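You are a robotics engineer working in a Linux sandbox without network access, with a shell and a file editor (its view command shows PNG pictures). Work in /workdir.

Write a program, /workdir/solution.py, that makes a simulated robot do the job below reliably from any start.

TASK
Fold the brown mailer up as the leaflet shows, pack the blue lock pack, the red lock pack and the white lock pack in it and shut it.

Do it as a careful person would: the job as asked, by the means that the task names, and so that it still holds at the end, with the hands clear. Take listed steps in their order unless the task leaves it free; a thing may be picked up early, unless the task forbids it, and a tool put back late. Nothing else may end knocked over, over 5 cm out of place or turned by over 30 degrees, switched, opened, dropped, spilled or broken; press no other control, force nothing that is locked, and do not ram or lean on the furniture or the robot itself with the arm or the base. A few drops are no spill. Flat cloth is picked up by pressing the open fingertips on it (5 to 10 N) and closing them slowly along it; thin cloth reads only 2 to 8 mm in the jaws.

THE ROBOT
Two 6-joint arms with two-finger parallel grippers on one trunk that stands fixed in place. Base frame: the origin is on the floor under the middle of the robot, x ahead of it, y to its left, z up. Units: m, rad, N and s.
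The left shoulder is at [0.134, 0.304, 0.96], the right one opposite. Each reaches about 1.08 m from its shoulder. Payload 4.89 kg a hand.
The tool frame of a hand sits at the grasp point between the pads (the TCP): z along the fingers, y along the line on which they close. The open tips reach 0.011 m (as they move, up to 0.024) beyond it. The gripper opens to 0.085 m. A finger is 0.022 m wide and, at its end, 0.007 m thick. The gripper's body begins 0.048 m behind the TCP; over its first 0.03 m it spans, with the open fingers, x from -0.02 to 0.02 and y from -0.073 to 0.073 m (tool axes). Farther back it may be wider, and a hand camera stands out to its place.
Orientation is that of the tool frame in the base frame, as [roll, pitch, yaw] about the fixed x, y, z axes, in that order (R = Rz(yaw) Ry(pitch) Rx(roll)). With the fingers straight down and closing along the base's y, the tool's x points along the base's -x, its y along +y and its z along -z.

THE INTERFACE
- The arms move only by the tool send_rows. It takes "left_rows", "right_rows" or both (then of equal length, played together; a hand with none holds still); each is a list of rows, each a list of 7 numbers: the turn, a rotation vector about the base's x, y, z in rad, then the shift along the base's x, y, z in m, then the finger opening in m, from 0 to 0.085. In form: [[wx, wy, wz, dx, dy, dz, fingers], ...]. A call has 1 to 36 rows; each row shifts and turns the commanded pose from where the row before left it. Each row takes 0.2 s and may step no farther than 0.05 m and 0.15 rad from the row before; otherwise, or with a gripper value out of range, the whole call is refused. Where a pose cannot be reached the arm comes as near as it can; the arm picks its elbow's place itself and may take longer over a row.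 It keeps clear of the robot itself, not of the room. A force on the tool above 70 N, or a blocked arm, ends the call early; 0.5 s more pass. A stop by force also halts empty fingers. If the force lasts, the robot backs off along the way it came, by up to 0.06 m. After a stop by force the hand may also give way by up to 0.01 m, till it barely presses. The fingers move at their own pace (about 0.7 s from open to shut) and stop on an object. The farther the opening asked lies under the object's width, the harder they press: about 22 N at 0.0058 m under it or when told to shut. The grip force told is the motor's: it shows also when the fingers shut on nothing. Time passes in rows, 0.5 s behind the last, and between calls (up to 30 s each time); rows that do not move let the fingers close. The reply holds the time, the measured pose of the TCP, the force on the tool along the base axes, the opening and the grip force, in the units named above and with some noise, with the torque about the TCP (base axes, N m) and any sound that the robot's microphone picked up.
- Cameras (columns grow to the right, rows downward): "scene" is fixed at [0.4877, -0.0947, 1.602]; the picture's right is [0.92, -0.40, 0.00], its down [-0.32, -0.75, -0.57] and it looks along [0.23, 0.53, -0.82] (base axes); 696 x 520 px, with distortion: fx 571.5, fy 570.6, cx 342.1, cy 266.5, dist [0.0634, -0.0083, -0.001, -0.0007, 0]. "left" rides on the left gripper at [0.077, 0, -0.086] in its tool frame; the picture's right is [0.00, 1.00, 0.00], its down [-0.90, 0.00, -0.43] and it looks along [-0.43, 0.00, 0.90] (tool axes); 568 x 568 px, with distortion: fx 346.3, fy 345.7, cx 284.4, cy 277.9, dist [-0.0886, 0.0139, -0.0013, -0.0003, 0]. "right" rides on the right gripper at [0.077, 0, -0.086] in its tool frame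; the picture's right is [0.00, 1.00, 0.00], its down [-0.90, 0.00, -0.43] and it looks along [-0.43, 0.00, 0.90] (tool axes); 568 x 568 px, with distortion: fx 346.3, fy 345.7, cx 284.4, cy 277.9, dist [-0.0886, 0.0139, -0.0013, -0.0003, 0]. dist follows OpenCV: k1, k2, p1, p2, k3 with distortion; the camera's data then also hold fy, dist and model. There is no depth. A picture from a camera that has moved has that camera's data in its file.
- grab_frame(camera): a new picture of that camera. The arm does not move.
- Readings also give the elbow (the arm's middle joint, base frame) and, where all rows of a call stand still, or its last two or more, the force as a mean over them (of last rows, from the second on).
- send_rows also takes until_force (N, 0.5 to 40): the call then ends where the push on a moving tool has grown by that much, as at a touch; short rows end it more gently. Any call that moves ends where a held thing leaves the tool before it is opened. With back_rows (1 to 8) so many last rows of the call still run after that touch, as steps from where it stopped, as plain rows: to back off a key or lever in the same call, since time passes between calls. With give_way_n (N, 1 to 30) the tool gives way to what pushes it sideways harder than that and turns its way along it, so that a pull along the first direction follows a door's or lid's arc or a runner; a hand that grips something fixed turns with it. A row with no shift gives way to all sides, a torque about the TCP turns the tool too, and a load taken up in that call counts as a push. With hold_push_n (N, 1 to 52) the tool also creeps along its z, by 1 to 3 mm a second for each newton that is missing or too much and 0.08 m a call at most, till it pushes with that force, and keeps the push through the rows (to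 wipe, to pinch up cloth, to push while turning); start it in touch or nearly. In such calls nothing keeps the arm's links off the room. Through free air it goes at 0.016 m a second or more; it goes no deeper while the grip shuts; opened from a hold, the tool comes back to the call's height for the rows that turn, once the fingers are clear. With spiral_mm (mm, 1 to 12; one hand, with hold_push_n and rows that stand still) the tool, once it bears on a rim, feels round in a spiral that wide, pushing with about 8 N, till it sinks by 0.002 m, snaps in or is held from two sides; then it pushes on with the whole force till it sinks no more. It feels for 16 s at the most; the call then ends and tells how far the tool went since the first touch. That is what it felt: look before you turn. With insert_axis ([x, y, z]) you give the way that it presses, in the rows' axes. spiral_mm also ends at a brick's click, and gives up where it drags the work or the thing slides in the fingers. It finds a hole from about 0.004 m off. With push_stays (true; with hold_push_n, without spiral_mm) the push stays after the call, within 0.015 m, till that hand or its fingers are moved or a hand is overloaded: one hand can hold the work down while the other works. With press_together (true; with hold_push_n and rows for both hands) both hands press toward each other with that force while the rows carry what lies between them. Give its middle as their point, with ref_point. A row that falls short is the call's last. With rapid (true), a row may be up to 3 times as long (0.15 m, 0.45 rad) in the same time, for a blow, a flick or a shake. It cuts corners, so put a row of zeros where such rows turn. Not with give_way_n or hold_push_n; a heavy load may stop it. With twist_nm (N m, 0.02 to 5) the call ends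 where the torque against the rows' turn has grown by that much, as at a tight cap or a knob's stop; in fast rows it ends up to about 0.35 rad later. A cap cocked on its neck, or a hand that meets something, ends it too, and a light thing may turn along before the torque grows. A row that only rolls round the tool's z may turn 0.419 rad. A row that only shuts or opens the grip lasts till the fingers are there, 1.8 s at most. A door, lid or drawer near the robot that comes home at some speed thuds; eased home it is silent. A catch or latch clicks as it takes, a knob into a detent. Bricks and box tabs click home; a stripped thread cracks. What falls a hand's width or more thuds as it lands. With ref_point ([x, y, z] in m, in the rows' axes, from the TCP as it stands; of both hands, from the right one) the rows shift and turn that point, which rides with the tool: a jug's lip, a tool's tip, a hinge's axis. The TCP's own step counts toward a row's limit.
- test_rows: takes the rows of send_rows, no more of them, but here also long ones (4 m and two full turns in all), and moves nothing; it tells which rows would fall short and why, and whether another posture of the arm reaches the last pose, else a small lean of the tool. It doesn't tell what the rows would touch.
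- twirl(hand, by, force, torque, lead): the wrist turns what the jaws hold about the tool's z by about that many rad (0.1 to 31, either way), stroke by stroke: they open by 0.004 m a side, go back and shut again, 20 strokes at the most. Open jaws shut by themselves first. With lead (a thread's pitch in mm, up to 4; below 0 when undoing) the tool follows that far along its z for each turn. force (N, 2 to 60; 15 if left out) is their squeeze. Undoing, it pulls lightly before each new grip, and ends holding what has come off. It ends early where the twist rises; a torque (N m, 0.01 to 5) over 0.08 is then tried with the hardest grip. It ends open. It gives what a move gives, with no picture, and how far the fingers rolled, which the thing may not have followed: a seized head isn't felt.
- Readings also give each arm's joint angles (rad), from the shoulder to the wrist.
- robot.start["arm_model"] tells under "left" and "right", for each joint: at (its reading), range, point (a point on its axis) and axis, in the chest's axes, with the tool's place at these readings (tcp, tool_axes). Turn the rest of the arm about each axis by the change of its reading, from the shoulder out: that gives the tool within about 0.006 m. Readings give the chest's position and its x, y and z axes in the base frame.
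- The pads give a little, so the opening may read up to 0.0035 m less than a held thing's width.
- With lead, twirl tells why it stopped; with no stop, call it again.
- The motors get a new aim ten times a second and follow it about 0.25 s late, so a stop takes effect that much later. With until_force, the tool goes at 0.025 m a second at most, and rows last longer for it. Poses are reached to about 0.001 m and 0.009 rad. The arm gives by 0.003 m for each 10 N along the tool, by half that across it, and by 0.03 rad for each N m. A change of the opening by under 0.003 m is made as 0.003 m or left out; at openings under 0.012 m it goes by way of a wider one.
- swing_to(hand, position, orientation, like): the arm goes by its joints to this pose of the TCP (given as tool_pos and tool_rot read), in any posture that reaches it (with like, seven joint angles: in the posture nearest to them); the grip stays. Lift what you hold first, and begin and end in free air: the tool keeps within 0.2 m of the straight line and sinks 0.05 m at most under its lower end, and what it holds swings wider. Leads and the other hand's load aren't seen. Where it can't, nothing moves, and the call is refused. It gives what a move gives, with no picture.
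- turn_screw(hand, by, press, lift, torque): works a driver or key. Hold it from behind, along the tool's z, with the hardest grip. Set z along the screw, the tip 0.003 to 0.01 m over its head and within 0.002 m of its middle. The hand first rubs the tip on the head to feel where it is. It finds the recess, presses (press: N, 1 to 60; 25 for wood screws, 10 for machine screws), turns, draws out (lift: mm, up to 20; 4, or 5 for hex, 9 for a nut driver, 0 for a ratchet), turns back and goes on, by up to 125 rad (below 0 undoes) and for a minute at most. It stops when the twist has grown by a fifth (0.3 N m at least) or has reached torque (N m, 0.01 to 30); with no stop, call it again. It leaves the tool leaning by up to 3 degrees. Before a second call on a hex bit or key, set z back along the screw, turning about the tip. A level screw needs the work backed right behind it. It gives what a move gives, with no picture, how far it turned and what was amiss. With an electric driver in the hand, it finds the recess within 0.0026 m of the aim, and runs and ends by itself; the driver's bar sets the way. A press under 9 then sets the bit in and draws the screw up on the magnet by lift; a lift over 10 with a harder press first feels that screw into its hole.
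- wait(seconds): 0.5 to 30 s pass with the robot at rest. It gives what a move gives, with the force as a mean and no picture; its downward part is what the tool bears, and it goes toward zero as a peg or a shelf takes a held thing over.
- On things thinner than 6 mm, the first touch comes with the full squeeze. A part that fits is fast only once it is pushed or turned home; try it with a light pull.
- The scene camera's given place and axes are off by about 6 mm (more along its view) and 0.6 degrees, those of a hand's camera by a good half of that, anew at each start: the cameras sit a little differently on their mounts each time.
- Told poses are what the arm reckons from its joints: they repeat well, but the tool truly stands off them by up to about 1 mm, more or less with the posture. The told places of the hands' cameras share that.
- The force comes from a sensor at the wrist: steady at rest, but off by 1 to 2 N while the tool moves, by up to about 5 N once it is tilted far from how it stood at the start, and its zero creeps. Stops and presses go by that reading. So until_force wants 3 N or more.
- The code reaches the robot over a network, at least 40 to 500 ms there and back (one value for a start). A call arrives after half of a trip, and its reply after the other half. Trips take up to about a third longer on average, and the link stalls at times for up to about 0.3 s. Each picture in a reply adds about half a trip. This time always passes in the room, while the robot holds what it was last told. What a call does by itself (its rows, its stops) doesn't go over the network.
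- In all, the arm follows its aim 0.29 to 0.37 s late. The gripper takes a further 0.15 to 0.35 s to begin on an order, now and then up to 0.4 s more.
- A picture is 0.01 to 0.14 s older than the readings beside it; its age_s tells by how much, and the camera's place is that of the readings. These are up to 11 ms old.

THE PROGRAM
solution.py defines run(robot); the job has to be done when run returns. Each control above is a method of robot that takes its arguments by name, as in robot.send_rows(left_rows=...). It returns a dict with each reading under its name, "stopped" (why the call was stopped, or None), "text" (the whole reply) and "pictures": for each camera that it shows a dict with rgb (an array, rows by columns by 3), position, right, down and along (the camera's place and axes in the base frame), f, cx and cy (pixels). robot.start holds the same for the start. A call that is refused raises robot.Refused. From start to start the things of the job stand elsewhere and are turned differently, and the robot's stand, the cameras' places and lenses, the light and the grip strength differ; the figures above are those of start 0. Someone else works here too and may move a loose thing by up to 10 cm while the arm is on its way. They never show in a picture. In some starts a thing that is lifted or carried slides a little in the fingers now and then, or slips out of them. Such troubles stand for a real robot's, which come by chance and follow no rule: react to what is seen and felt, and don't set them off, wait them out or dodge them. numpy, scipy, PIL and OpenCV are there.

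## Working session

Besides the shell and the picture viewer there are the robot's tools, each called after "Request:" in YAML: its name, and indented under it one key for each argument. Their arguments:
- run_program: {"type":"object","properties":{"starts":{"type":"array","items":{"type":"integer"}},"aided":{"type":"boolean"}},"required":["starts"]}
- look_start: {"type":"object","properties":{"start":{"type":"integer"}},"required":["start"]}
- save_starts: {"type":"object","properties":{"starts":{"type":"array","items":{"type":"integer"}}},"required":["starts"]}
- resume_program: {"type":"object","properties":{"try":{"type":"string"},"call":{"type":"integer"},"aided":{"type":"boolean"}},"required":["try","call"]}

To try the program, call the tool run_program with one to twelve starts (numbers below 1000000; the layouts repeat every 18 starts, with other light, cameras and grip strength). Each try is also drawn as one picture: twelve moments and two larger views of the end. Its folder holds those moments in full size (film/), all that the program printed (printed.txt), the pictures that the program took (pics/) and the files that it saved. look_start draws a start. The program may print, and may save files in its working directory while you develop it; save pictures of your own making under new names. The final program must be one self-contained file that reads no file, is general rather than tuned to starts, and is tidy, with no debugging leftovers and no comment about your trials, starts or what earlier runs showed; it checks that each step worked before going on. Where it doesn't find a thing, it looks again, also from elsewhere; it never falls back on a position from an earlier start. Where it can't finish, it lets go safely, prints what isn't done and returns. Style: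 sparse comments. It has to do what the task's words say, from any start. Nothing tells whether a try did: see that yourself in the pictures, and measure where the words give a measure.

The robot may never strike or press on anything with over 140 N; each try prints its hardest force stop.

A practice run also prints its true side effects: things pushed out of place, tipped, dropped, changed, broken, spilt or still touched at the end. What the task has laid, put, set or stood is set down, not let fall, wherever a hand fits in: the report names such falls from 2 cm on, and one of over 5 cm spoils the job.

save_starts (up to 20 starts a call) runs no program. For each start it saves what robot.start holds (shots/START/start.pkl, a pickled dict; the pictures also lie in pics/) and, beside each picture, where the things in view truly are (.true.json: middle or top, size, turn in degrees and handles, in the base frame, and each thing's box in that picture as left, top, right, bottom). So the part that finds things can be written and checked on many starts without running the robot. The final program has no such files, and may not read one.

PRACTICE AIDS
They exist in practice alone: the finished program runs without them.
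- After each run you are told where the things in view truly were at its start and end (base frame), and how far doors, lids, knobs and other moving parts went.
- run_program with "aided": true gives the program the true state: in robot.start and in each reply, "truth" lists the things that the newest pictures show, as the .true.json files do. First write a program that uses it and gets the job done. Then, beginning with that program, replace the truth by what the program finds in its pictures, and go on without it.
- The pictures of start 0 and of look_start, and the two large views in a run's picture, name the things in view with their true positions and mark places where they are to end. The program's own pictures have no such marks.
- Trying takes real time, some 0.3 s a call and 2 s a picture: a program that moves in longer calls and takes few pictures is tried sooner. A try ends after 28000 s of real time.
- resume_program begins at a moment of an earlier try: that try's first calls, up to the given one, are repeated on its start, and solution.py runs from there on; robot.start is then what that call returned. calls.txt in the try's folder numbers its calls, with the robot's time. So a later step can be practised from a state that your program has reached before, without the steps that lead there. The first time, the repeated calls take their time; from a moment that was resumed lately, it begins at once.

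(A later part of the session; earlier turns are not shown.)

Request:
run_program:
  starts: [40,47,43,38,39,50,52,41]
  aided: true

```text
start 40: the program ran to its end; ended at 1501 s after 656 calls; force stops 0; side effects: none; picture: runs/038_start40/film.png
truly, at the start (base frame, m): brown mailer middle [0.749, 0.363, 0.741], turned 129.0 degrees; blue lock pack middle [0.835, 0.676, 0.751], turned 10.0 degrees; brown mailer inside top [0.746, 0.361, 0.743], turned 129.0 degrees; red lock pack middle [0.79, 0.009, 0.751], turned 37.0 degrees; white lock pack middle [0.752, 0.118, 0.751], turned 116.0 degrees; brown mailer right lid wing middle [0.582, 0.349, 0.741], turned to 0.0 degrees (shut 90.0, open 0.0); brown mailer right back ear middle [0.63, 0.402, 0.741], turned to 0.0 degrees (shut 90.0, open 0.0); brown mailer tuck flap middle [0.59, 0.236, 0.741], turned to -0.0 degrees (shut 90.0, open 0.0); brown mailer right inner wall middle [0.645, 0.492, 0.741], turned to 0.0 degrees (shut 90.0, open 0.0); brown mailer lid middle [0.641, 0.277, 0.741], turned to -0.0 degrees (shut 90.0, open 0.0); brown mailer right wall top middle [0.662, 0.472, 0.741], turned to 0.0 degrees (shut 90.0, open 0.0); brown mailer right outer wall middle [0.679, 0.451, 0.741], turned to -0.0 degrees (shut 90.0, open 0.0); black rotor middle [0.667, -0.085, 0.749], turned -78.0 degrees; brown mailer back wall middle [0.694, 0.319, 0.741], turned to -0.0 degrees (shut 90.0, open 0.0); brown mailer right front ear middle [0.737, 0.488, 0.741], turned to -0.0 degrees (shut 90.0, open 0.0); brown mailer left lid wing middle [0.699, 0.203, 0.741], turned to 0.0 degrees (shut 90.0, open 0.0)
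truly, at the end (base frame, m): brown mailer middle [0.65, 0.365, 0.741], turned -83.0 degrees; blue lock pack middle [0.647, 0.413, 0.754], turned -87.0 degrees; brown mailer lid middle [0.654, 0.365, 0.804], turned to 68.8 degrees (shut 90.0, open 0.0); brown mailer back wall middle [0.696, 0.37, 0.765], turned to 90.8 degrees (shut 90.0, open 0.0); brown mailer left lid wing middle [0.639, 0.438, 0.789], turned to 99.1 degrees (shut 90.0, open 0.0); brown mailer right lid wing middle [0.656, 0.289, 0.789], turned to 92.9 degrees (shut 90.0, open 0.0); brown mailer tuck flap middle [0.609, 0.36, 0.8], turned to 102.2 degrees (shut 90.0, open 0.0); brown mailer right wall top middle [0.66, 0.28, 0.788], turned to 93.8 degrees (shut 90.0, open 0.0); brown mailer left wall top middle [0.64, 0.449, 0.788], turned to 94.3 degrees (shut 90.0, open 0.0); brown mailer right inner wall middle [0.66, 0.284, 0.765], turned to 85.3 degrees (shut 90.0, open 0.0); brown mailer left inner wall middle [0.641, 0.445, 0.765], turned to 84.8 degrees (shut 90.0, open 0.0); brown mailer right outer wall middle [0.661, 0.277, 0.765], turned to 89.4 degrees (shut 90.0, open 0.0); brown mailer left outer wall middle [0.64, 0.452, 0.765], turned to 89.4 degrees (shut 90.0, open 0.0); brown mailer front wall middle [0.604, 0.359, 0.765], turned to 89.3 degrees (shut 90.0, open 0.0); leaflet middle [1.043, 0.363, 0.873], turned -92.0 degrees; pivot pin middle [0.729, 0.782, 0.77], turned 90.0 degrees
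truly, parts that move: brown mailer right lid wing turns from 90 (shut) to 0 (open) degrees: 0 at the start, 0 to 158.5 on the way, 92.9 at the end; brown mailer right back ear turns from 90 (shut) to 0 (open) degrees: 0 at the start, -67.2 to 160.9 on the way, 89.3 at the end; brown mailer tuck flap turns from 90 (shut) to 0 (open) degrees: -0 at the start, -1.2 to 158 on the way, 102.2 at the end; brown mailer right inner wall turns from 90 (shut) to 0 (open) degrees: 0 at the start, 0 to 109.6 on the way, 85.3 at the end; brown mailer lid turns from 90 (shut) to 0 (open) degrees: -0 at the start, -44.9 to 91.5 on the way, 68.8 at the end; brown mailer right wall top turns from 90 (shut) to 0 (open) degrees: 0 at the start, 0 to 94.1 on the way, 93.8 at the end; brown mailer right outer wall turns from 90 (shut) to 0 (open) degrees: -0 at the start, -0 to 91.5 on the way, 89.4 at the end; brown mailer back wall turns from 90 (shut) to 0 (open) degrees: -0 at the start, -0 to 157.1 on the way, 90.8 at the end
FAILED could not shut the lid shut 656

start 47: the program ran to its end; ended at 1278 s after 545 calls; force stops 0; side effects: none; picture: runs/038_start47/film.png
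truly, at the start (base frame, m): brown mailer middle [0.747, -0.244, 0.741], turned -95.0 degrees; blue lock pack middle [0.935, -0.078, 0.751], turned 172.0 degrees; brown mailer inside top [0.751, -0.245, 0.743], turned -95.0 degrees; red lock pack middle [0.59, -0.411, 0.751], turned -164.0 degrees; white lock pack middle [0.657, -0.486, 0.751], turned 38.0 degrees; black rotor middle [0.447, -0.496, 0.749], turned -123.0 degrees; round metal liner middle [0.532, -0.595, 0.748], turned -135.0 degrees; brown mailer left front ear middle [0.689, -0.134, 0.741], turned to -0.0 degrees (shut 90.0, open 0.0); white baffle ring middle [0.358, -0.599, 0.746], turned -135.0 degrees; brown mailer left inner wall middle [0.763, -0.08, 0.741], turned to 0.0 degrees (shut 90.0, open 0.0); brown mailer left wall top middle [0.761, -0.106, 0.741], turned to -0.0 degrees (shut 90.0, open 0.0); clear drum middle [0.45, -0.719, 0.78], turned -135.0 degrees; brown mailer left outer wall middle [0.758, -0.133, 0.741], turned to -0.0 degrees (shut 90.0, open 0.0); brown mailer front wall middle [0.678, -0.238, 0.741], turned to 0.0 degrees (shut 90.0, open 0.0); brown mailer right front ear middle [0.669, -0.342, 0.741], turned to -0.0 degrees (shut 90.0, open 0.0); brown mailer left back ear middle [0.825, -0.147, 0.741], turned to 0.0 degrees (shut 90.0, open 0.0)
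truly, at the end (base frame, m): brown mailer inside top [0.719, -0.213, 0.743], turned -119.0 degrees; brown mailer back wall middle [0.756, -0.233, 0.765], turned to 91.1 degrees (shut 90.0, open 0.0); brown mailer lid middle [0.717, -0.211, 0.786], turned to 91.5 degrees (shut 90.0, open 0.0); brown mailer left wall top middle [0.757, -0.136, 0.788], turned to 94.1 degrees (shut 90.0, open 0.0); brown mailer right wall top middle [0.674, -0.285, 0.788], turned to 93.9 degrees (shut 90.0, open 0.0); brown mailer left lid wing middle [0.753, -0.145, 0.77], turned to 95.4 degrees (shut 90.0, open 0.0); brown mailer right lid wing middle [0.68, -0.278, 0.77], turned to 92.9 degrees (shut 90.0, open 0.0); brown mailer left inner wall middle [0.756, -0.14, 0.765], turned to 85.0 degrees (shut 90.0, open 0.0); brown mailer right inner wall middle [0.676, -0.282, 0.765], turned to 85.2 degrees (shut 90.0, open 0.0); brown mailer left outer wall middle [0.759, -0.133, 0.765], turned to 89.4 degrees (shut 90.0, open 0.0); brown mailer right outer wall middle [0.673, -0.288, 0.765], turned to 89.4 degrees (shut 90.0, open 0.0); brown mailer tuck flap middle [0.678, -0.19, 0.764], turned to 87.9 degrees (shut 90.0, open 0.0); brown mailer front wall middle [0.675, -0.188, 0.765], turned to 89.3 degrees (shut 90.0, open 0.0); leaflet middle [0.972, -0.506, 0.873], turned -136.0 degrees
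truly, parts that move: brown mailer left front ear turns from 90 (shut) to 0 (open) degrees: -0 at the start, -61.5 to 158.1 on the way, 89.3 at the end; brown mailer left inner wall turns from 90 (shut) to 0 (open) degrees: 0 at the start, 0 to 109.1 on the way, 85 at the end; brown mailer left wall top turns from 90 (shut) to 0 (open) degrees: -0 at the start, -0 to 99.3 on the way, 94.1 at the end; brown mailer left outer wall turns from 90 (shut) to 0 (open) degrees: -0 at the start, -0.2 to 90.7 on the way, 89.4 at the end; brown mailer front wall turns from 90 (shut) to 0 (open) degrees: 0 at the start, 0 to 155.3 on the way, 89.3 at the end; brown mailer right front ear turns from 90 (shut) to 0 (open) degrees: -0 at the start, -61.5 to 161.3 on the way, 89.3 at the end; brown mailer left back ear turns from 90 (shut) to 0 (open) degrees: 0 at the start, -71.9 to 160.9 on the way, 89.4 at the end; brown mailer right inner wall turns from 90 (shut) to 0 (open) degrees: 0 at the start, 0 to 104.3 on the way, 85.2 at the end
DONE

start 43: the program ran to its end; ended at 1340 s after 601 calls; force stops 0; side effects: none; picture: runs/038_start43/film.png
truly, at the start (base frame, m): brown mailer middle [0.708, 0.392, 0.741], turned -118.0 degrees; blue lock pack middle [0.904, 0.606, 0.751], turned -155.0 degrees; brown mailer inside top [0.711, 0.39, 0.743], turned -118.0 degrees; red lock pack middle [0.809, 0.154, 0.751], turned 105.0 degrees; white lock pack middle [0.793, 0.064, 0.751], turned -61.0 degrees; brown mailer front wall middle [0.647, 0.426, 0.741], turned to 0.0 degrees (shut 90.0, open 0.0); black rotor middle [0.667, -0.035, 0.749], turned -78.0 degrees; brown mailer right front ear middle [0.598, 0.333, 0.741], turned to -0.0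 degrees (shut 90.0, open 0.0); brown mailer left front ear middle [0.698, 0.517, 0.741], turned to -0.0 degrees (shut 90.0, open 0.0); white baffle ring middle [0.677, -0.17, 0.746], turned -90.0 degrees; brown mailer right outer wall middle [0.654, 0.294, 0.741], turned to -0.0 degrees (shut 90.0, open 0.0); round metal liner middle [0.797, -0.045, 0.748], turned -90.0 degrees; brown mailer left outer wall middle [0.761, 0.491, 0.741], turned to -0.0 degrees (shut 90.0, open 0.0); brown mailer right wall top middle [0.642, 0.27, 0.741], turned to 0.0 degrees (shut 90.0, open 0.0); brown mailer left wall top middle [0.774, 0.514, 0.741], turned to 0.0 degrees (shut 90.0, open 0.0); brown mailer right inner wall middle [0.629, 0.247, 0.741], turned to 0.0 degrees (shut 90.0, open 0.0)
truly, at the end (base frame, m): brown mailer middle [0.656, 0.349, 0.741], turned -89.0 degrees; blue lock pack middle [0.656, 0.398, 0.754], turned -92.0 degrees; red lock pack middle [0.656, 0.354, 0.754], turned 91.0 degrees; brown mailer lid middle [0.665, 0.349, 0.813], turned to 55.6 degrees (shut 90.0, open 0.0); brown mailer back wall middle [0.702, 0.35, 0.765], turned to 90.7 degrees (shut 90.0, open 0.0); brown mailer tuck flap middle [0.621, 0.348, 0.819], turned to 103.0 degrees (shut 90.0, open 0.0); brown mailer left lid wing middle [0.654, 0.425, 0.8], turned to 94.1 degrees (shut 90.0, open 0.0); brown mailer right lid wing middle [0.656, 0.274, 0.8], turned to 97.3 degrees (shut 90.0, open 0.0); brown mailer left wall top middle [0.655, 0.434, 0.788], turned to 94.2 degrees (shut 90.0, open 0.0); brown mailer right wall top middle [0.658, 0.264, 0.788], turned to 93.9 degrees (shut 90.0, open 0.0); brown mailer left inner wall middle [0.655, 0.43, 0.765], turned to 84.9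 degrees (shut 90.0, open 0.0); brown mailer right inner wall middle [0.658, 0.267, 0.765], turned to 85.2 degrees (shut 90.0, open 0.0); brown mailer left outer wall middle [0.655, 0.437, 0.765], turned to 89.4 degrees (shut 90.0, open 0.0); brown mailer right outer wall middle [0.658, 0.26, 0.765], turned to 89.4 degrees (shut 90.0, open 0.0); brown mailer front wall middle [0.61, 0.348, 0.765], turned to 89.4 degrees (shut 90.0, open 0.0); leaflet middle [1.051, 0.399, 0.873], turned -90.0 degrees
truly, parts that move: brown mailer front wall turns from 90 (shut) to 0 (open) degrees: 0 at the start, 0 to 157 on the way, 89.4 at the end; brown mailer right front ear turns from 90 (shut) to 0 (open) degrees: -0 at the start, -66.3 to 159.1 on the way, 89.4 at the end; brown mailer left front ear turns from 90 (shut) to 0 (open) degrees: -0 at the start, -66.3 to 158.6 on the way, 89.4 at the end; brown mailer right outer wall turns from 90 (shut) to 0 (open) degrees: -0 at the start, -0 to 92.1 on the way, 89.4 at the end; brown mailer left outer wall turns from 90 (shut) to 0 (open) degrees: -0 at the start, -0.1 to 90.7 on the way, 89.4 at the end; brown mailer right wall top turns from 90 (shut) to 0 (open) degrees: 0 at the start, 0 to 94 on the way, 93.9 at the end; brown mailer left wall top turns from 90 (shut) to 0 (open) degrees: 0 at the start, 0 to 99.4 on the way, 94.2 at the end; brown mailer right inner wall turns from 90 (shut) to 0 (open) degrees: 0 at the start, 0 to 109.6 on the way, 85.2 at the end
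FAILED could not shut the lid shut 601

start 38: the program ran to its end; ended at 781 s after 312 calls; force stops 0; side effects: sample mailer on the floor; picture: runs/038_start38/film.png
truly, at the start (base frame, m): brown mailer middle [0.718, 0.323, 0.741], turned -89.0 degrees; blue lock pack middle [0.888, 0.533, 0.751], turned 10.0 degrees; brown mailer inside top [0.722, 0.323, 0.743], turned -89.0 degrees; red lock pack middle [0.863, 0.027, 0.751], turned -157.0 degrees; white lock pack middle [0.794, 0.117, 0.751], turned 163.0 degrees; black rotor middle [0.667, -0.085, 0.749], turned -78.0 degrees; brown mailer left front ear middle [0.647, 0.426, 0.741], turned to -0.0 degrees (shut 90.0, open 0.0); white baffle ring middle [0.677, -0.22, 0.746], turned -90.0 degrees; round metal liner middle [0.797, -0.095, 0.748], turned -90.0 degrees; brown mailer front wall middle [0.648, 0.322, 0.741], turned to 0.0 degrees (shut 90.0, open 0.0); brown mailer left inner wall middle [0.715, 0.488, 0.741], turned to 0.0 degrees (shut 90.0, open 0.0); brown mailer left wall top middle [0.715, 0.462, 0.741], turned to 0.0 degrees (shut 90.0, open 0.0); brown mailer right inner wall middle [0.72, 0.158, 0.741], turned to 0.0 degrees (shut 90.0, open 0.0); brown mailer left outer wall middle [0.716, 0.435, 0.741], turned to -0.0 degrees (shut 90.0, open 0.0); brown mailer right front ear middle [0.651, 0.217, 0.741], turned to -0.0 degrees (shut 90.0, open 0.0); brown mailer right wall top middle [0.72, 0.184, 0.741], turned to 0.0 degrees (shut 90.0, open 0.0)
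truly, at the end (base frame, m): brown mailer middle [0.435, 0.671, 0.038], turned 137.0 degrees; blue lock pack middle [0.888, 0.533, 0.751], turned 10.0 degrees; brown mailer inside top [0.433, 0.668, 0.036], turned 137.0 degrees; red lock pack middle [0.863, 0.027, 0.751], turned -157.0 degrees; white lock pack middle [0.893, 0.126, 0.751], turned -93.0 degrees
truly, parts that move: brown mailer left front ear turns from 90 (shut) to 0 (open) degrees: -0 at the start, -68.8 to 157 on the way, 91.7 at the end; brown mailer front wall turns from 90 (shut) to 0 (open) degrees: 0 at the start, 0 to 157.8 on the way, 86.2 at the end; brown mailer left inner wall turns from 90 (shut) to 0 (open) degrees: 0 at the start, 0 to 0 on the way, -0 at the end; brown mailer left wall top turns from 90 (shut) to 0 (open) degrees: 0 at the start, 0 to 0 on the way, 0 at the end; brown mailer right inner wall turns from 90 (shut) to 0 (open) degrees: 0 at the start, -0.4 to 116.4 on the way, 83.3 at the end; brown mailer left outer wall turns from 90 (shut) to 0 (open) degrees: -0 at the start, -12.2 to 0.4 on the way, 0 at the end; brown mailer right front ear turns from 90 (shut) to 0 (open) degrees: -0 at the start, -68.8 to 162.1 on the way, 89.1 at the end; brown mailer right wall top turns from 90 (shut) to 0 (open) degrees: 0 at the start, 0 to 65.9 on the way, 43.6 at the end
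FAILED the left hand was stopped on its way: out of reach lock_side 1 24 312

start 39: the program ran to its end; ended at 657 s after 310 calls; force stops 0; side effects: none; picture: runs/038_start39/film.png
truly, at the start (base frame, m): brown mailer middle [0.685, 0.381, 0.741], turned -106.0 degrees; blue lock pack middle [0.686, 0.636, 0.751], turned 92.0 degrees; brown mailer inside top [0.689, 0.38, 0.743], turned -106.0 degrees; red lock pack middle [0.858, 0.132, 0.751], turned 82.0 degrees; white lock pack middle [0.734, 0.122, 0.751], turned -166.0 degrees; black rotor middle [0.667, -0.035, 0.749], turned -78.0 degrees; brown mailer front wall middle [0.618, 0.4, 0.741], turned to 0.0 degrees (shut 90.0, open 0.0); brown mailer left front ear middle [0.647, 0.5, 0.741], turned to -0.0 degrees (shut 90.0, open 0.0); brown mailer right front ear middle [0.591, 0.299, 0.741], turned to -0.0 degrees (shut 90.0, open 0.0); white baffle ring middle [0.677, -0.17, 0.746], turned -90.0 degrees; brown mailer left outer wall middle [0.715, 0.489, 0.741], turned to -0.0 degrees (shut 90.0, open 0.0); round metal liner middle [0.797, -0.045, 0.748], turned -90.0 degrees; brown mailer right outer wall middle [0.655, 0.273, 0.741], turned to -0.0 degrees (shut 90.0, open 0.0); brown mailer left wall top middle [0.722, 0.514, 0.741], turned to 0.0 degrees (shut 90.0, open 0.0); brown mailer right wall top middle [0.647, 0.247, 0.741], turned to 0.0 degrees (shut 90.0, open 0.0); brown mailer left inner wall middle [0.729, 0.54, 0.741], turned to 0.0 degrees (shut 90.0, open 0.0)
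truly, at the end (base frame, m): brown mailer middle [0.587, 0.35, 0.741], turned -90.0 degrees; blue lock pack middle [0.675, 0.725, 0.751], turned 90.0 degrees; brown mailer inside top [0.591, 0.35, 0.743], turned -90.0 degrees; red lock pack middle [0.858, 0.132, 0.751], turned 82.0 degrees; white lock pack middle [0.734, 0.122, 0.751], turned -166.0 degrees; brown mailer tuck flap middle [0.693, 0.35, 0.884], turned to -1.3 degrees (shut 90.0, open 0.0); brown mailer left lid wing middle [0.661, 0.444, 0.828], turned to 0.0 degrees (shut 90.0, open 0.0); brown mailer right lid wing middle [0.662, 0.257, 0.828], turned to 0.0 degrees (shut 90.0, open 0.0); brown mailer right wall top middle [0.587, 0.265, 0.79], turned to 70.6 degrees (shut 90.0, open 0.0); brown mailer lid middle [0.662, 0.35, 0.827], turned to -20.0 degrees (shut 90.0, open 0.0); brown mailer right inner wall middle [0.587, 0.269, 0.768], turned to 105.9 degrees (shut 90.0, open 0.0); brown mailer left front ear middle [0.558, 0.434, 0.765], turned to 92.2 degrees (shut 90.0, open 0.0); brown mailer right front ear middle [0.558, 0.265, 0.765], turned to 89.3 degrees (shut 90.0, open 0.0); brown mailer right outer wall middle [0.587, 0.262, 0.765], turned to 89.5 degrees (shut 90.0, open 0.0); brown mailer left back ear middle [0.616, 0.434, 0.766], turned to 92.2 degrees (shut 90.0, open 0.0); brown mailer right back ear middle [0.617, 0.265, 0.766], turned to 89.3 degrees (shut 90.0, open 0.0)
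truly, parts that move: brown mailer front wall turns from 90 (shut) to 0 (open) degrees: 0 at the start, 0 to 157.9 on the way, 85.7 at the end; brown mailer left front ear turns from 90 (shut) to 0 (open) degrees: -0 at the start, -68.7 to 158.5 on the way, 92.2 at the end; brown mailer right front ear turns from 90 (shut) to 0 (open) degrees: -0 at the start, -68.7 to 100.4 on the way, 89.3 at the end; brown mailer left outer wall turns from 90 (shut) to 0 (open) degrees: -0 at the start, -0.1 to 0.1 on the way, 0 at the end; brown mailer right outer wall turns from 90 (shut) to 0 (open) degrees: -0 at the start, -0 to 91 on the way, 89.5 at the end; brown mailer left wall top turns from 90 (shut) to 0 (open) degrees: 0 at the start, 0 to 0 on the way, -0 at the end; brown mailer right wall top turns from 90 (shut) to 0 (open) degrees: 0 at the start, 0 to 85.9 on the way, 70.6 at the end; brown mailer left inner wall turns from 90 (shut) to 0 (open) degrees: 0 at the start, 0 to 0 on the way, -0 at the end
FAILED could not lock the right side lock_side 1 48 310

start 50: the program ran to its end; ended at 1372 s after 566 calls; force stops 0; side effects: sample mailer on the floor; picture: runs/038_start50/film.png
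truly, at the start (base frame, m): brown mailer middle [0.789, -0.205, 0.741], turned -125.0 degrees; blue lock pack middle [1.005, -0.103, 0.751], turned 36.0 degrees; brown mailer inside top [0.792, -0.207, 0.743], turned -125.0 degrees; red lock pack middle [0.552, -0.335, 0.751], turned -66.0 degrees; white lock pack middle [0.692, -0.455, 0.751], turned 51.0 degrees; black rotor middle [0.447, -0.496, 0.749], turned -123.0 degrees; round metal liner middle [0.532, -0.595, 0.748], turned -135.0 degrees; white baffle ring middle [0.359, -0.599, 0.746], turned -135.0 degrees; brown mailer right inner wall middle [0.695, -0.34, 0.741], turned to 0.0 degrees (shut 90.0, open 0.0); clear drum middle [0.45, -0.719, 0.78], turned -135.0 degrees; brown mailer right wall top middle [0.71, -0.319, 0.741], turned to 0.0 degrees (shut 90.0, open 0.0); brown mailer right front ear middle [0.673, -0.251, 0.741], turned to -0.0 degrees (shut 90.0, open 0.0); brown mailer right outer wall middle [0.725, -0.297, 0.741], turned to -0.0 degrees (shut 90.0, open 0.0); brown mailer right back ear middle [0.785, -0.33, 0.741], turned to 0.0 degrees (shut 90.0, open 0.0); brown mailer left front ear middle [0.792, -0.08, 0.741], turned to -0.0 degrees (shut 90.0, open 0.0); brown mailer front wall middle [0.732, -0.165, 0.741], turned to 0.0 degrees (shut 90.0, open 0.0)
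truly, at the end (base frame, m): blue lock pack middle [0.766, -0.143, 0.751], turned -122.0 degrees; red lock pack middle [0.739, -0.181, 0.751], turned -122.0 degrees; white lock pack middle [0.717, -0.219, 0.751], turned 59.0 degrees; leaflet middle [1.015, -0.464, 0.873], turned -135.0 degrees
truly, parts that move: brown mailer right inner wall turns from 90 (shut) to 0 (open) degrees: 0 at the start, 0 to 109.3 on the way, 85.1 at the end; brown mailer right wall top turns from 90 (shut) to 0 (open) degrees: 0 at the start, 0 to 94.1 on the way, 94 at the end; brown mailer right front ear turns from 90 (shut) to 0 (open) degrees: -0 at the start, -68.3 to 160.9 on the way, 89.3 at the end; brown mailer right outer wall turns from 90 (shut) to 0 (open) degrees: -0 at the start, -0 to 91.8 on the way, 89.4 at the end; brown mailer right back ear turns from 90 (shut) to 0 (open) degrees: 0 at the start, -72.6 to 160.1 on the way, 89.3 at the end; brown mailer left front ear turns from 90 (shut) to 0 (open) degrees: -0 at the start, -68.3 to 157.5 on the way, 89.4 at the end; brown mailer front wall turns from 90 (shut) to 0 (open) degrees: 0 at the start, 0 to 157.8 on the way, 89.5 at the end; brown mailer right lid wing turns from 90 (shut) to 0 (open) degrees: 0 at the start, 0 to 162.1 on the way, 95.7 at the end
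FAILED could not shut the lid shut 566

start 52: the program ran to its end; ended at 1276 s after 520 calls; force stops 0; side effects: none; picture: runs/038_start52/film.png
truly, at the start (base frame, m): brown mailer middle [0.716, -0.356, 0.741], turned -60.0 degrees; blue lock pack middle [0.837, -0.091, 0.751], turned 100.0 degrees; brown mailer inside top [0.72, -0.354, 0.743], turned -60.0 degrees; red lock pack middle [0.852, -0.619, 0.751], turned 21.0 degrees; white lock pack middle [0.663, -0.603, 0.751], turned -175.0 degrees; brown mailer left inner wall middle [0.634, -0.213, 0.741], turned to 0.0 degrees (shut 90.0, open 0.0); steel press lever middle [0.649, 0.083, 0.755], turned -172.0 degrees; brown mailer left wall top middle [0.647, -0.235, 0.741], turned to 0.0 degrees (shut 90.0, open 0.0); pivot pin middle [0.729, 0.033, 0.77], turned 90.0 degrees; brown mailer left front ear middle [0.605, -0.299, 0.741], turned to -0.0 degrees (shut 90.0, open 0.0); brown mailer left outer wall middle [0.66, -0.258, 0.741], turned to -0.0 degrees (shut 90.0, open 0.0); brown mailer right front ear middle [0.709, -0.481, 0.741], turned to -0.0 degrees (shut 90.0, open 0.0); black thumb nut middle [0.733, 0.1, 0.766], turned 90.0 degrees; brown mailer front wall middle [0.656, -0.39, 0.741], turned to 0.0 degrees (shut 90.0, open 0.0); brown mailer left back ear middle [0.724, -0.231, 0.741], turned to 0.0 degrees (shut 90.0, open 0.0); red lever ball middle [0.782, 0.03, 0.773], turned 90.0 degrees
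truly, at the end (base frame, m): brown mailer middle [0.636, -0.359, 0.741], turned -92.0 degrees; brown mailer inside top [0.64, -0.359, 0.743], turned -92.0 degrees; brown mailer back wall middle [0.682, -0.361, 0.765], turned to 91.2 degrees (shut 90.0, open 0.0); brown mailer lid middle [0.636, -0.359, 0.786], turned to 91.5 degrees (shut 90.0, open 0.0); brown mailer left wall top middle [0.639, -0.274, 0.788], turned to 93.9 degrees (shut 90.0, open 0.0); brown mailer right wall top middle [0.632, -0.444, 0.788], turned to 94.5 degrees (shut 90.0, open 0.0); brown mailer left lid wing middle [0.639, -0.283, 0.77], turned to 93.5 degrees (shut 90.0, open 0.0); brown mailer right lid wing middle [0.633, -0.433, 0.77], turned to 97.6 degrees (shut 90.0, open 0.0); brown mailer left inner wall middle [0.639, -0.277, 0.765], turned to 85.2 degrees (shut 90.0, open 0.0); brown mailer right inner wall middle [0.632, -0.44, 0.765], turned to 84.6 degrees (shut 90.0, open 0.0); brown mailer left outer wall middle [0.639, -0.27, 0.765], turned to 89.4 degrees (shut 90.0, open 0.0); brown mailer right outer wall middle [0.632, -0.447, 0.765], turned to 89.4 degrees (shut 90.0, open 0.0); brown mailer tuck flap middle [0.592, -0.357, 0.764], turned to 87.9 degrees (shut 90.0, open 0.0); brown mailer front wall middle [0.589, -0.357, 0.765], turned to 89.3 degrees (shut 90.0, open 0.0); brown mailer left front ear middle [0.612, -0.272, 0.764], turned to 89.3 degrees (shut 90.0, open 0.0); leaflet middle [1.043, -0.442, 0.873], turned -89.0 degrees
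truly, parts that move: brown mailer left inner wall turns from 90 (shut) to 0 (open) degrees: 0 at the start, 0 to 109.2 on the way, 85.2 at the end; brown mailer left wall top turns from 90 (shut) to 0 (open) degrees: 0 at the start, 0 to 99.4 on the way, 93.9 at the end; brown mailer left front ear turns from 90 (shut) to 0 (open) degrees: -0 at the start, -54.7 to 157.3 on the way, 89.3 at the end; brown mailer left outer wall turns from 90 (shut) to 0 (open) degrees: -0 at the start, -0 to 90.7 on the way, 89.4 at the end; brown mailer right front ear turns from 90 (shut) to 0 (open) degrees: -0 at the start, -54.7 to 159.1 on the way, 89.4 at the end; brown mailer front wall turns from 90 (shut) to 0 (open) degrees: 0 at the start, 0 to 153.4 on the way, 89.3 at the end; brown mailer left back ear turns from 90 (shut) to 0 (open) degrees: 0 at the start, -62.8 to 158.4 on the way, 89.3 at the end; brown mailer right outer wall turns from 90 (shut) to 0 (open) degrees: -0 at the start, -0.1 to 92 on the way, 89.4 at the end
DONE

start 41: the program ran to its end; ended at 1384 s after 627 calls; force stops 0; side effects: none; picture: runs/038_start41/film.png
truly, at the start (base frame, m): brown mailer middle [0.72, 0.39, 0.741], turned -77.0 degrees; blue lock pack middle [0.803, 0.596, 0.751], turned 151.0 degrees; brown mailer inside top [0.724, 0.391, 0.743], turned -77.0 degrees; red lock pack middle [0.691, 0.117, 0.751], turned -94.0 degrees; white lock pack middle [0.862, 0.104, 0.751], turned 145.0 degrees; brown mailer left front ear middle [0.629, 0.476, 0.741], turned to -0.0 degrees (shut 90.0, open 0.0); brown mailer left inner wall middle [0.682, 0.55, 0.741], turned to 0.0 degrees (shut 90.0, open 0.0); brown mailer left wall top middle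 [0.688, 0.525, 0.741], turned to 0.0 degrees (shut 90.0, open 0.0); brown mailer left outer wall middle [0.694, 0.499, 0.741], turned to -0.0 degrees (shut 90.0, open 0.0); brown mailer front wall middle [0.652, 0.374, 0.741], turned to 0.0 degrees (shut 90.0, open 0.0); brown mailer left back ear middle [0.763, 0.507, 0.741], turned to 0.0 degrees (shut 90.0, open 0.0); white baffle ring middle [0.677, -0.22, 0.746], turned -90.0 degrees
truly, at the end (base frame, m): brown mailer middle [0.624, 0.367, 0.741], turned -85.0 degrees; brown mailer inside top [0.628, 0.367, 0.743], turned -85.0 degrees; brown mailer lid middle [0.625, 0.367, 0.795], turned to 80.4 degrees (shut 90.0, open 0.0); brown mailer back wall middle [0.67, 0.371, 0.765], turned to 91.1 degrees (shut 90.0, open 0.0); brown mailer right wall top middle [0.632, 0.282, 0.788], turned to 93.9 degrees (shut 90.0, open 0.0); brown mailer left wall top middle [0.616, 0.452, 0.788], turned to 94.4 degrees (shut 90.0, open 0.0); brown mailer right lid wing middle [0.629, 0.292, 0.779], turned to 96.1 degrees (shut 90.0, open 0.0); brown mailer left lid wing middle [0.615, 0.441, 0.779], turned to 97.5 degrees (shut 90.0, open 0.0); brown mailer tuck flap middle [0.581, 0.363, 0.782], turned to 97.4 degrees (shut 90.0, open 0.0); brown mailer right inner wall middle [0.632, 0.286, 0.765], turned to 85.2 degrees (shut 90.0, open 0.0); brown mailer left inner wall middle [0.617, 0.448, 0.765], turned to 84.7 degrees (shut 90.0, open 0.0); brown mailer right outer wall middle [0.632, 0.279, 0.765], turned to 89.4 degrees (shut 90.0, open 0.0); brown mailer left outer wall middle [0.616, 0.455, 0.765], turned to 89.4 degrees (shut 90.0, open 0.0); brown mailer front wall middle [0.577, 0.363, 0.765], turned to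 89.2 degrees (shut 90.0, open 0.0); leaflet middle [1.053, 0.346, 0.873], turned -90.0 degrees; red lever ball middle [0.782, 0.78, 0.773], turned 90.0 degrees
truly, parts that move: brown mailer left front ear turns from 90 (shut) to 0 (open) degrees: -0 at the start, -64.9 to 157.1 on the way, 89.3 at the end; brown mailer left inner wall turns from 90 (shut) to 0 (open) degrees: 0 at the start, 0 to 108.6 on the way, 84.7 at the end; brown mailer left wall top turns from 90 (shut) to 0 (open) degrees: 0 at the start, 0 to 99.4 on the way, 94.4 at the end; brown mailer left outer wall turns from 90 (shut) to 0 (open) degrees: -0 at the start, -0.1 to 90.6 on the way, 89.4 at the end; brown mailer front wall turns from 90 (shut) to 0 (open) degrees: 0 at the start, 0 to 156.3 on the way, 89.2 at the end; brown mailer left back ear turns from 90 (shut) to 0 (open) degrees: 0 at the start, -64.5 to 158.8 on the way, 89.3 at the end; brown mailer left lid wing turns from 90 (shut) to 0 (open) degrees: 0 at the start, 0 to 165 on the way, 97.5 at the end; brown mailer back wall turns from 90 (shut) to 0 (open) degrees: -0 at the start, -0 to 156.6 on the way, 91.1 at the end
FAILED could not shut the lid shut 627
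```

```bash
cd /workdir; ls dev runs | head -120; wc -l dev/*.py
```

```text
dev:
aid.py
base.py
blank.png
chk.py
core.py
core_old.py
dbg.py
dry.py
e1.py
e2.py
e3.py
e4.py
e5.py
e6.py
e7.py
grip.png
job.py
kin.py
lay.png
leaf.png
m0.png
m1.png
m2.png
mk.sh
model.py
mont.py
off.py
ops.py
ops2.py
ortho.png
poses.py
r_aided.py
rep.py
res.sh
s1.py
s2.py
s3.py
see.py
t1.py
t2.py
t3.py
t4.py
t5.py
t6.py
t7.py
top.png
vis0.py

runs:
002_start0
003_start0
004_start0
005_start0
006_start0
007_start0
008_start0
009_start0
010_start0
011_start0
012_start0
013_start0
014_start0
015_start0
016_start0
017_start0
018_start0
019_start0
020_start0
021_start0
022_start0
023_start0
024_start0
025_start0
026_start0
027_start0
028_start0
029_start0
030_start0
031_start0
032_start0
033_start0
034_start0
035_start1
035_start11
035_start4
035_start6
036_start20
036_start21
036_start22
036_start25
036_start28
036_start29
036_start30
036_start31
036_start32
036_start34
037_start29
038_start38
038_start39
038_start40
038_start41
038_start43
038_start47
038_start50
038_start52
   140 dev/aid.py
    98 dev/base.py
    46 dev/chk.py
   295 dev/core.py
   246 dev/core_old.py
    28 dev/dbg.py
    61 dev/dry.py
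    17 dev/e1.py
    21 dev/e2.py
    23 dev/e3.py
    20 dev/e4.py
    27 dev/e5.py
    24 dev/e6.py
    24 dev/e7.py
   526 dev/job.py
    21 dev/kin.py
    71 dev/model.py
     9 dev/mont.py
    18 dev/off.py
   151 dev/ops.py
    84 dev/ops2.py
   125 dev/poses.py
     4 dev/r_aided.py
    17 dev/rep.py
     4 dev/s1.py
     6 dev/s2.py
     4 dev/s3.py
   119 dev/see.py
    29 dev/t1.py
    30 dev/t2.py
    21 dev/t3.py
    17 dev/t4.py
    15 dev/t5.py
    15 dev/t6.py
     8 dev/t7.py
    18 dev/vis0.py
  2382 total
```

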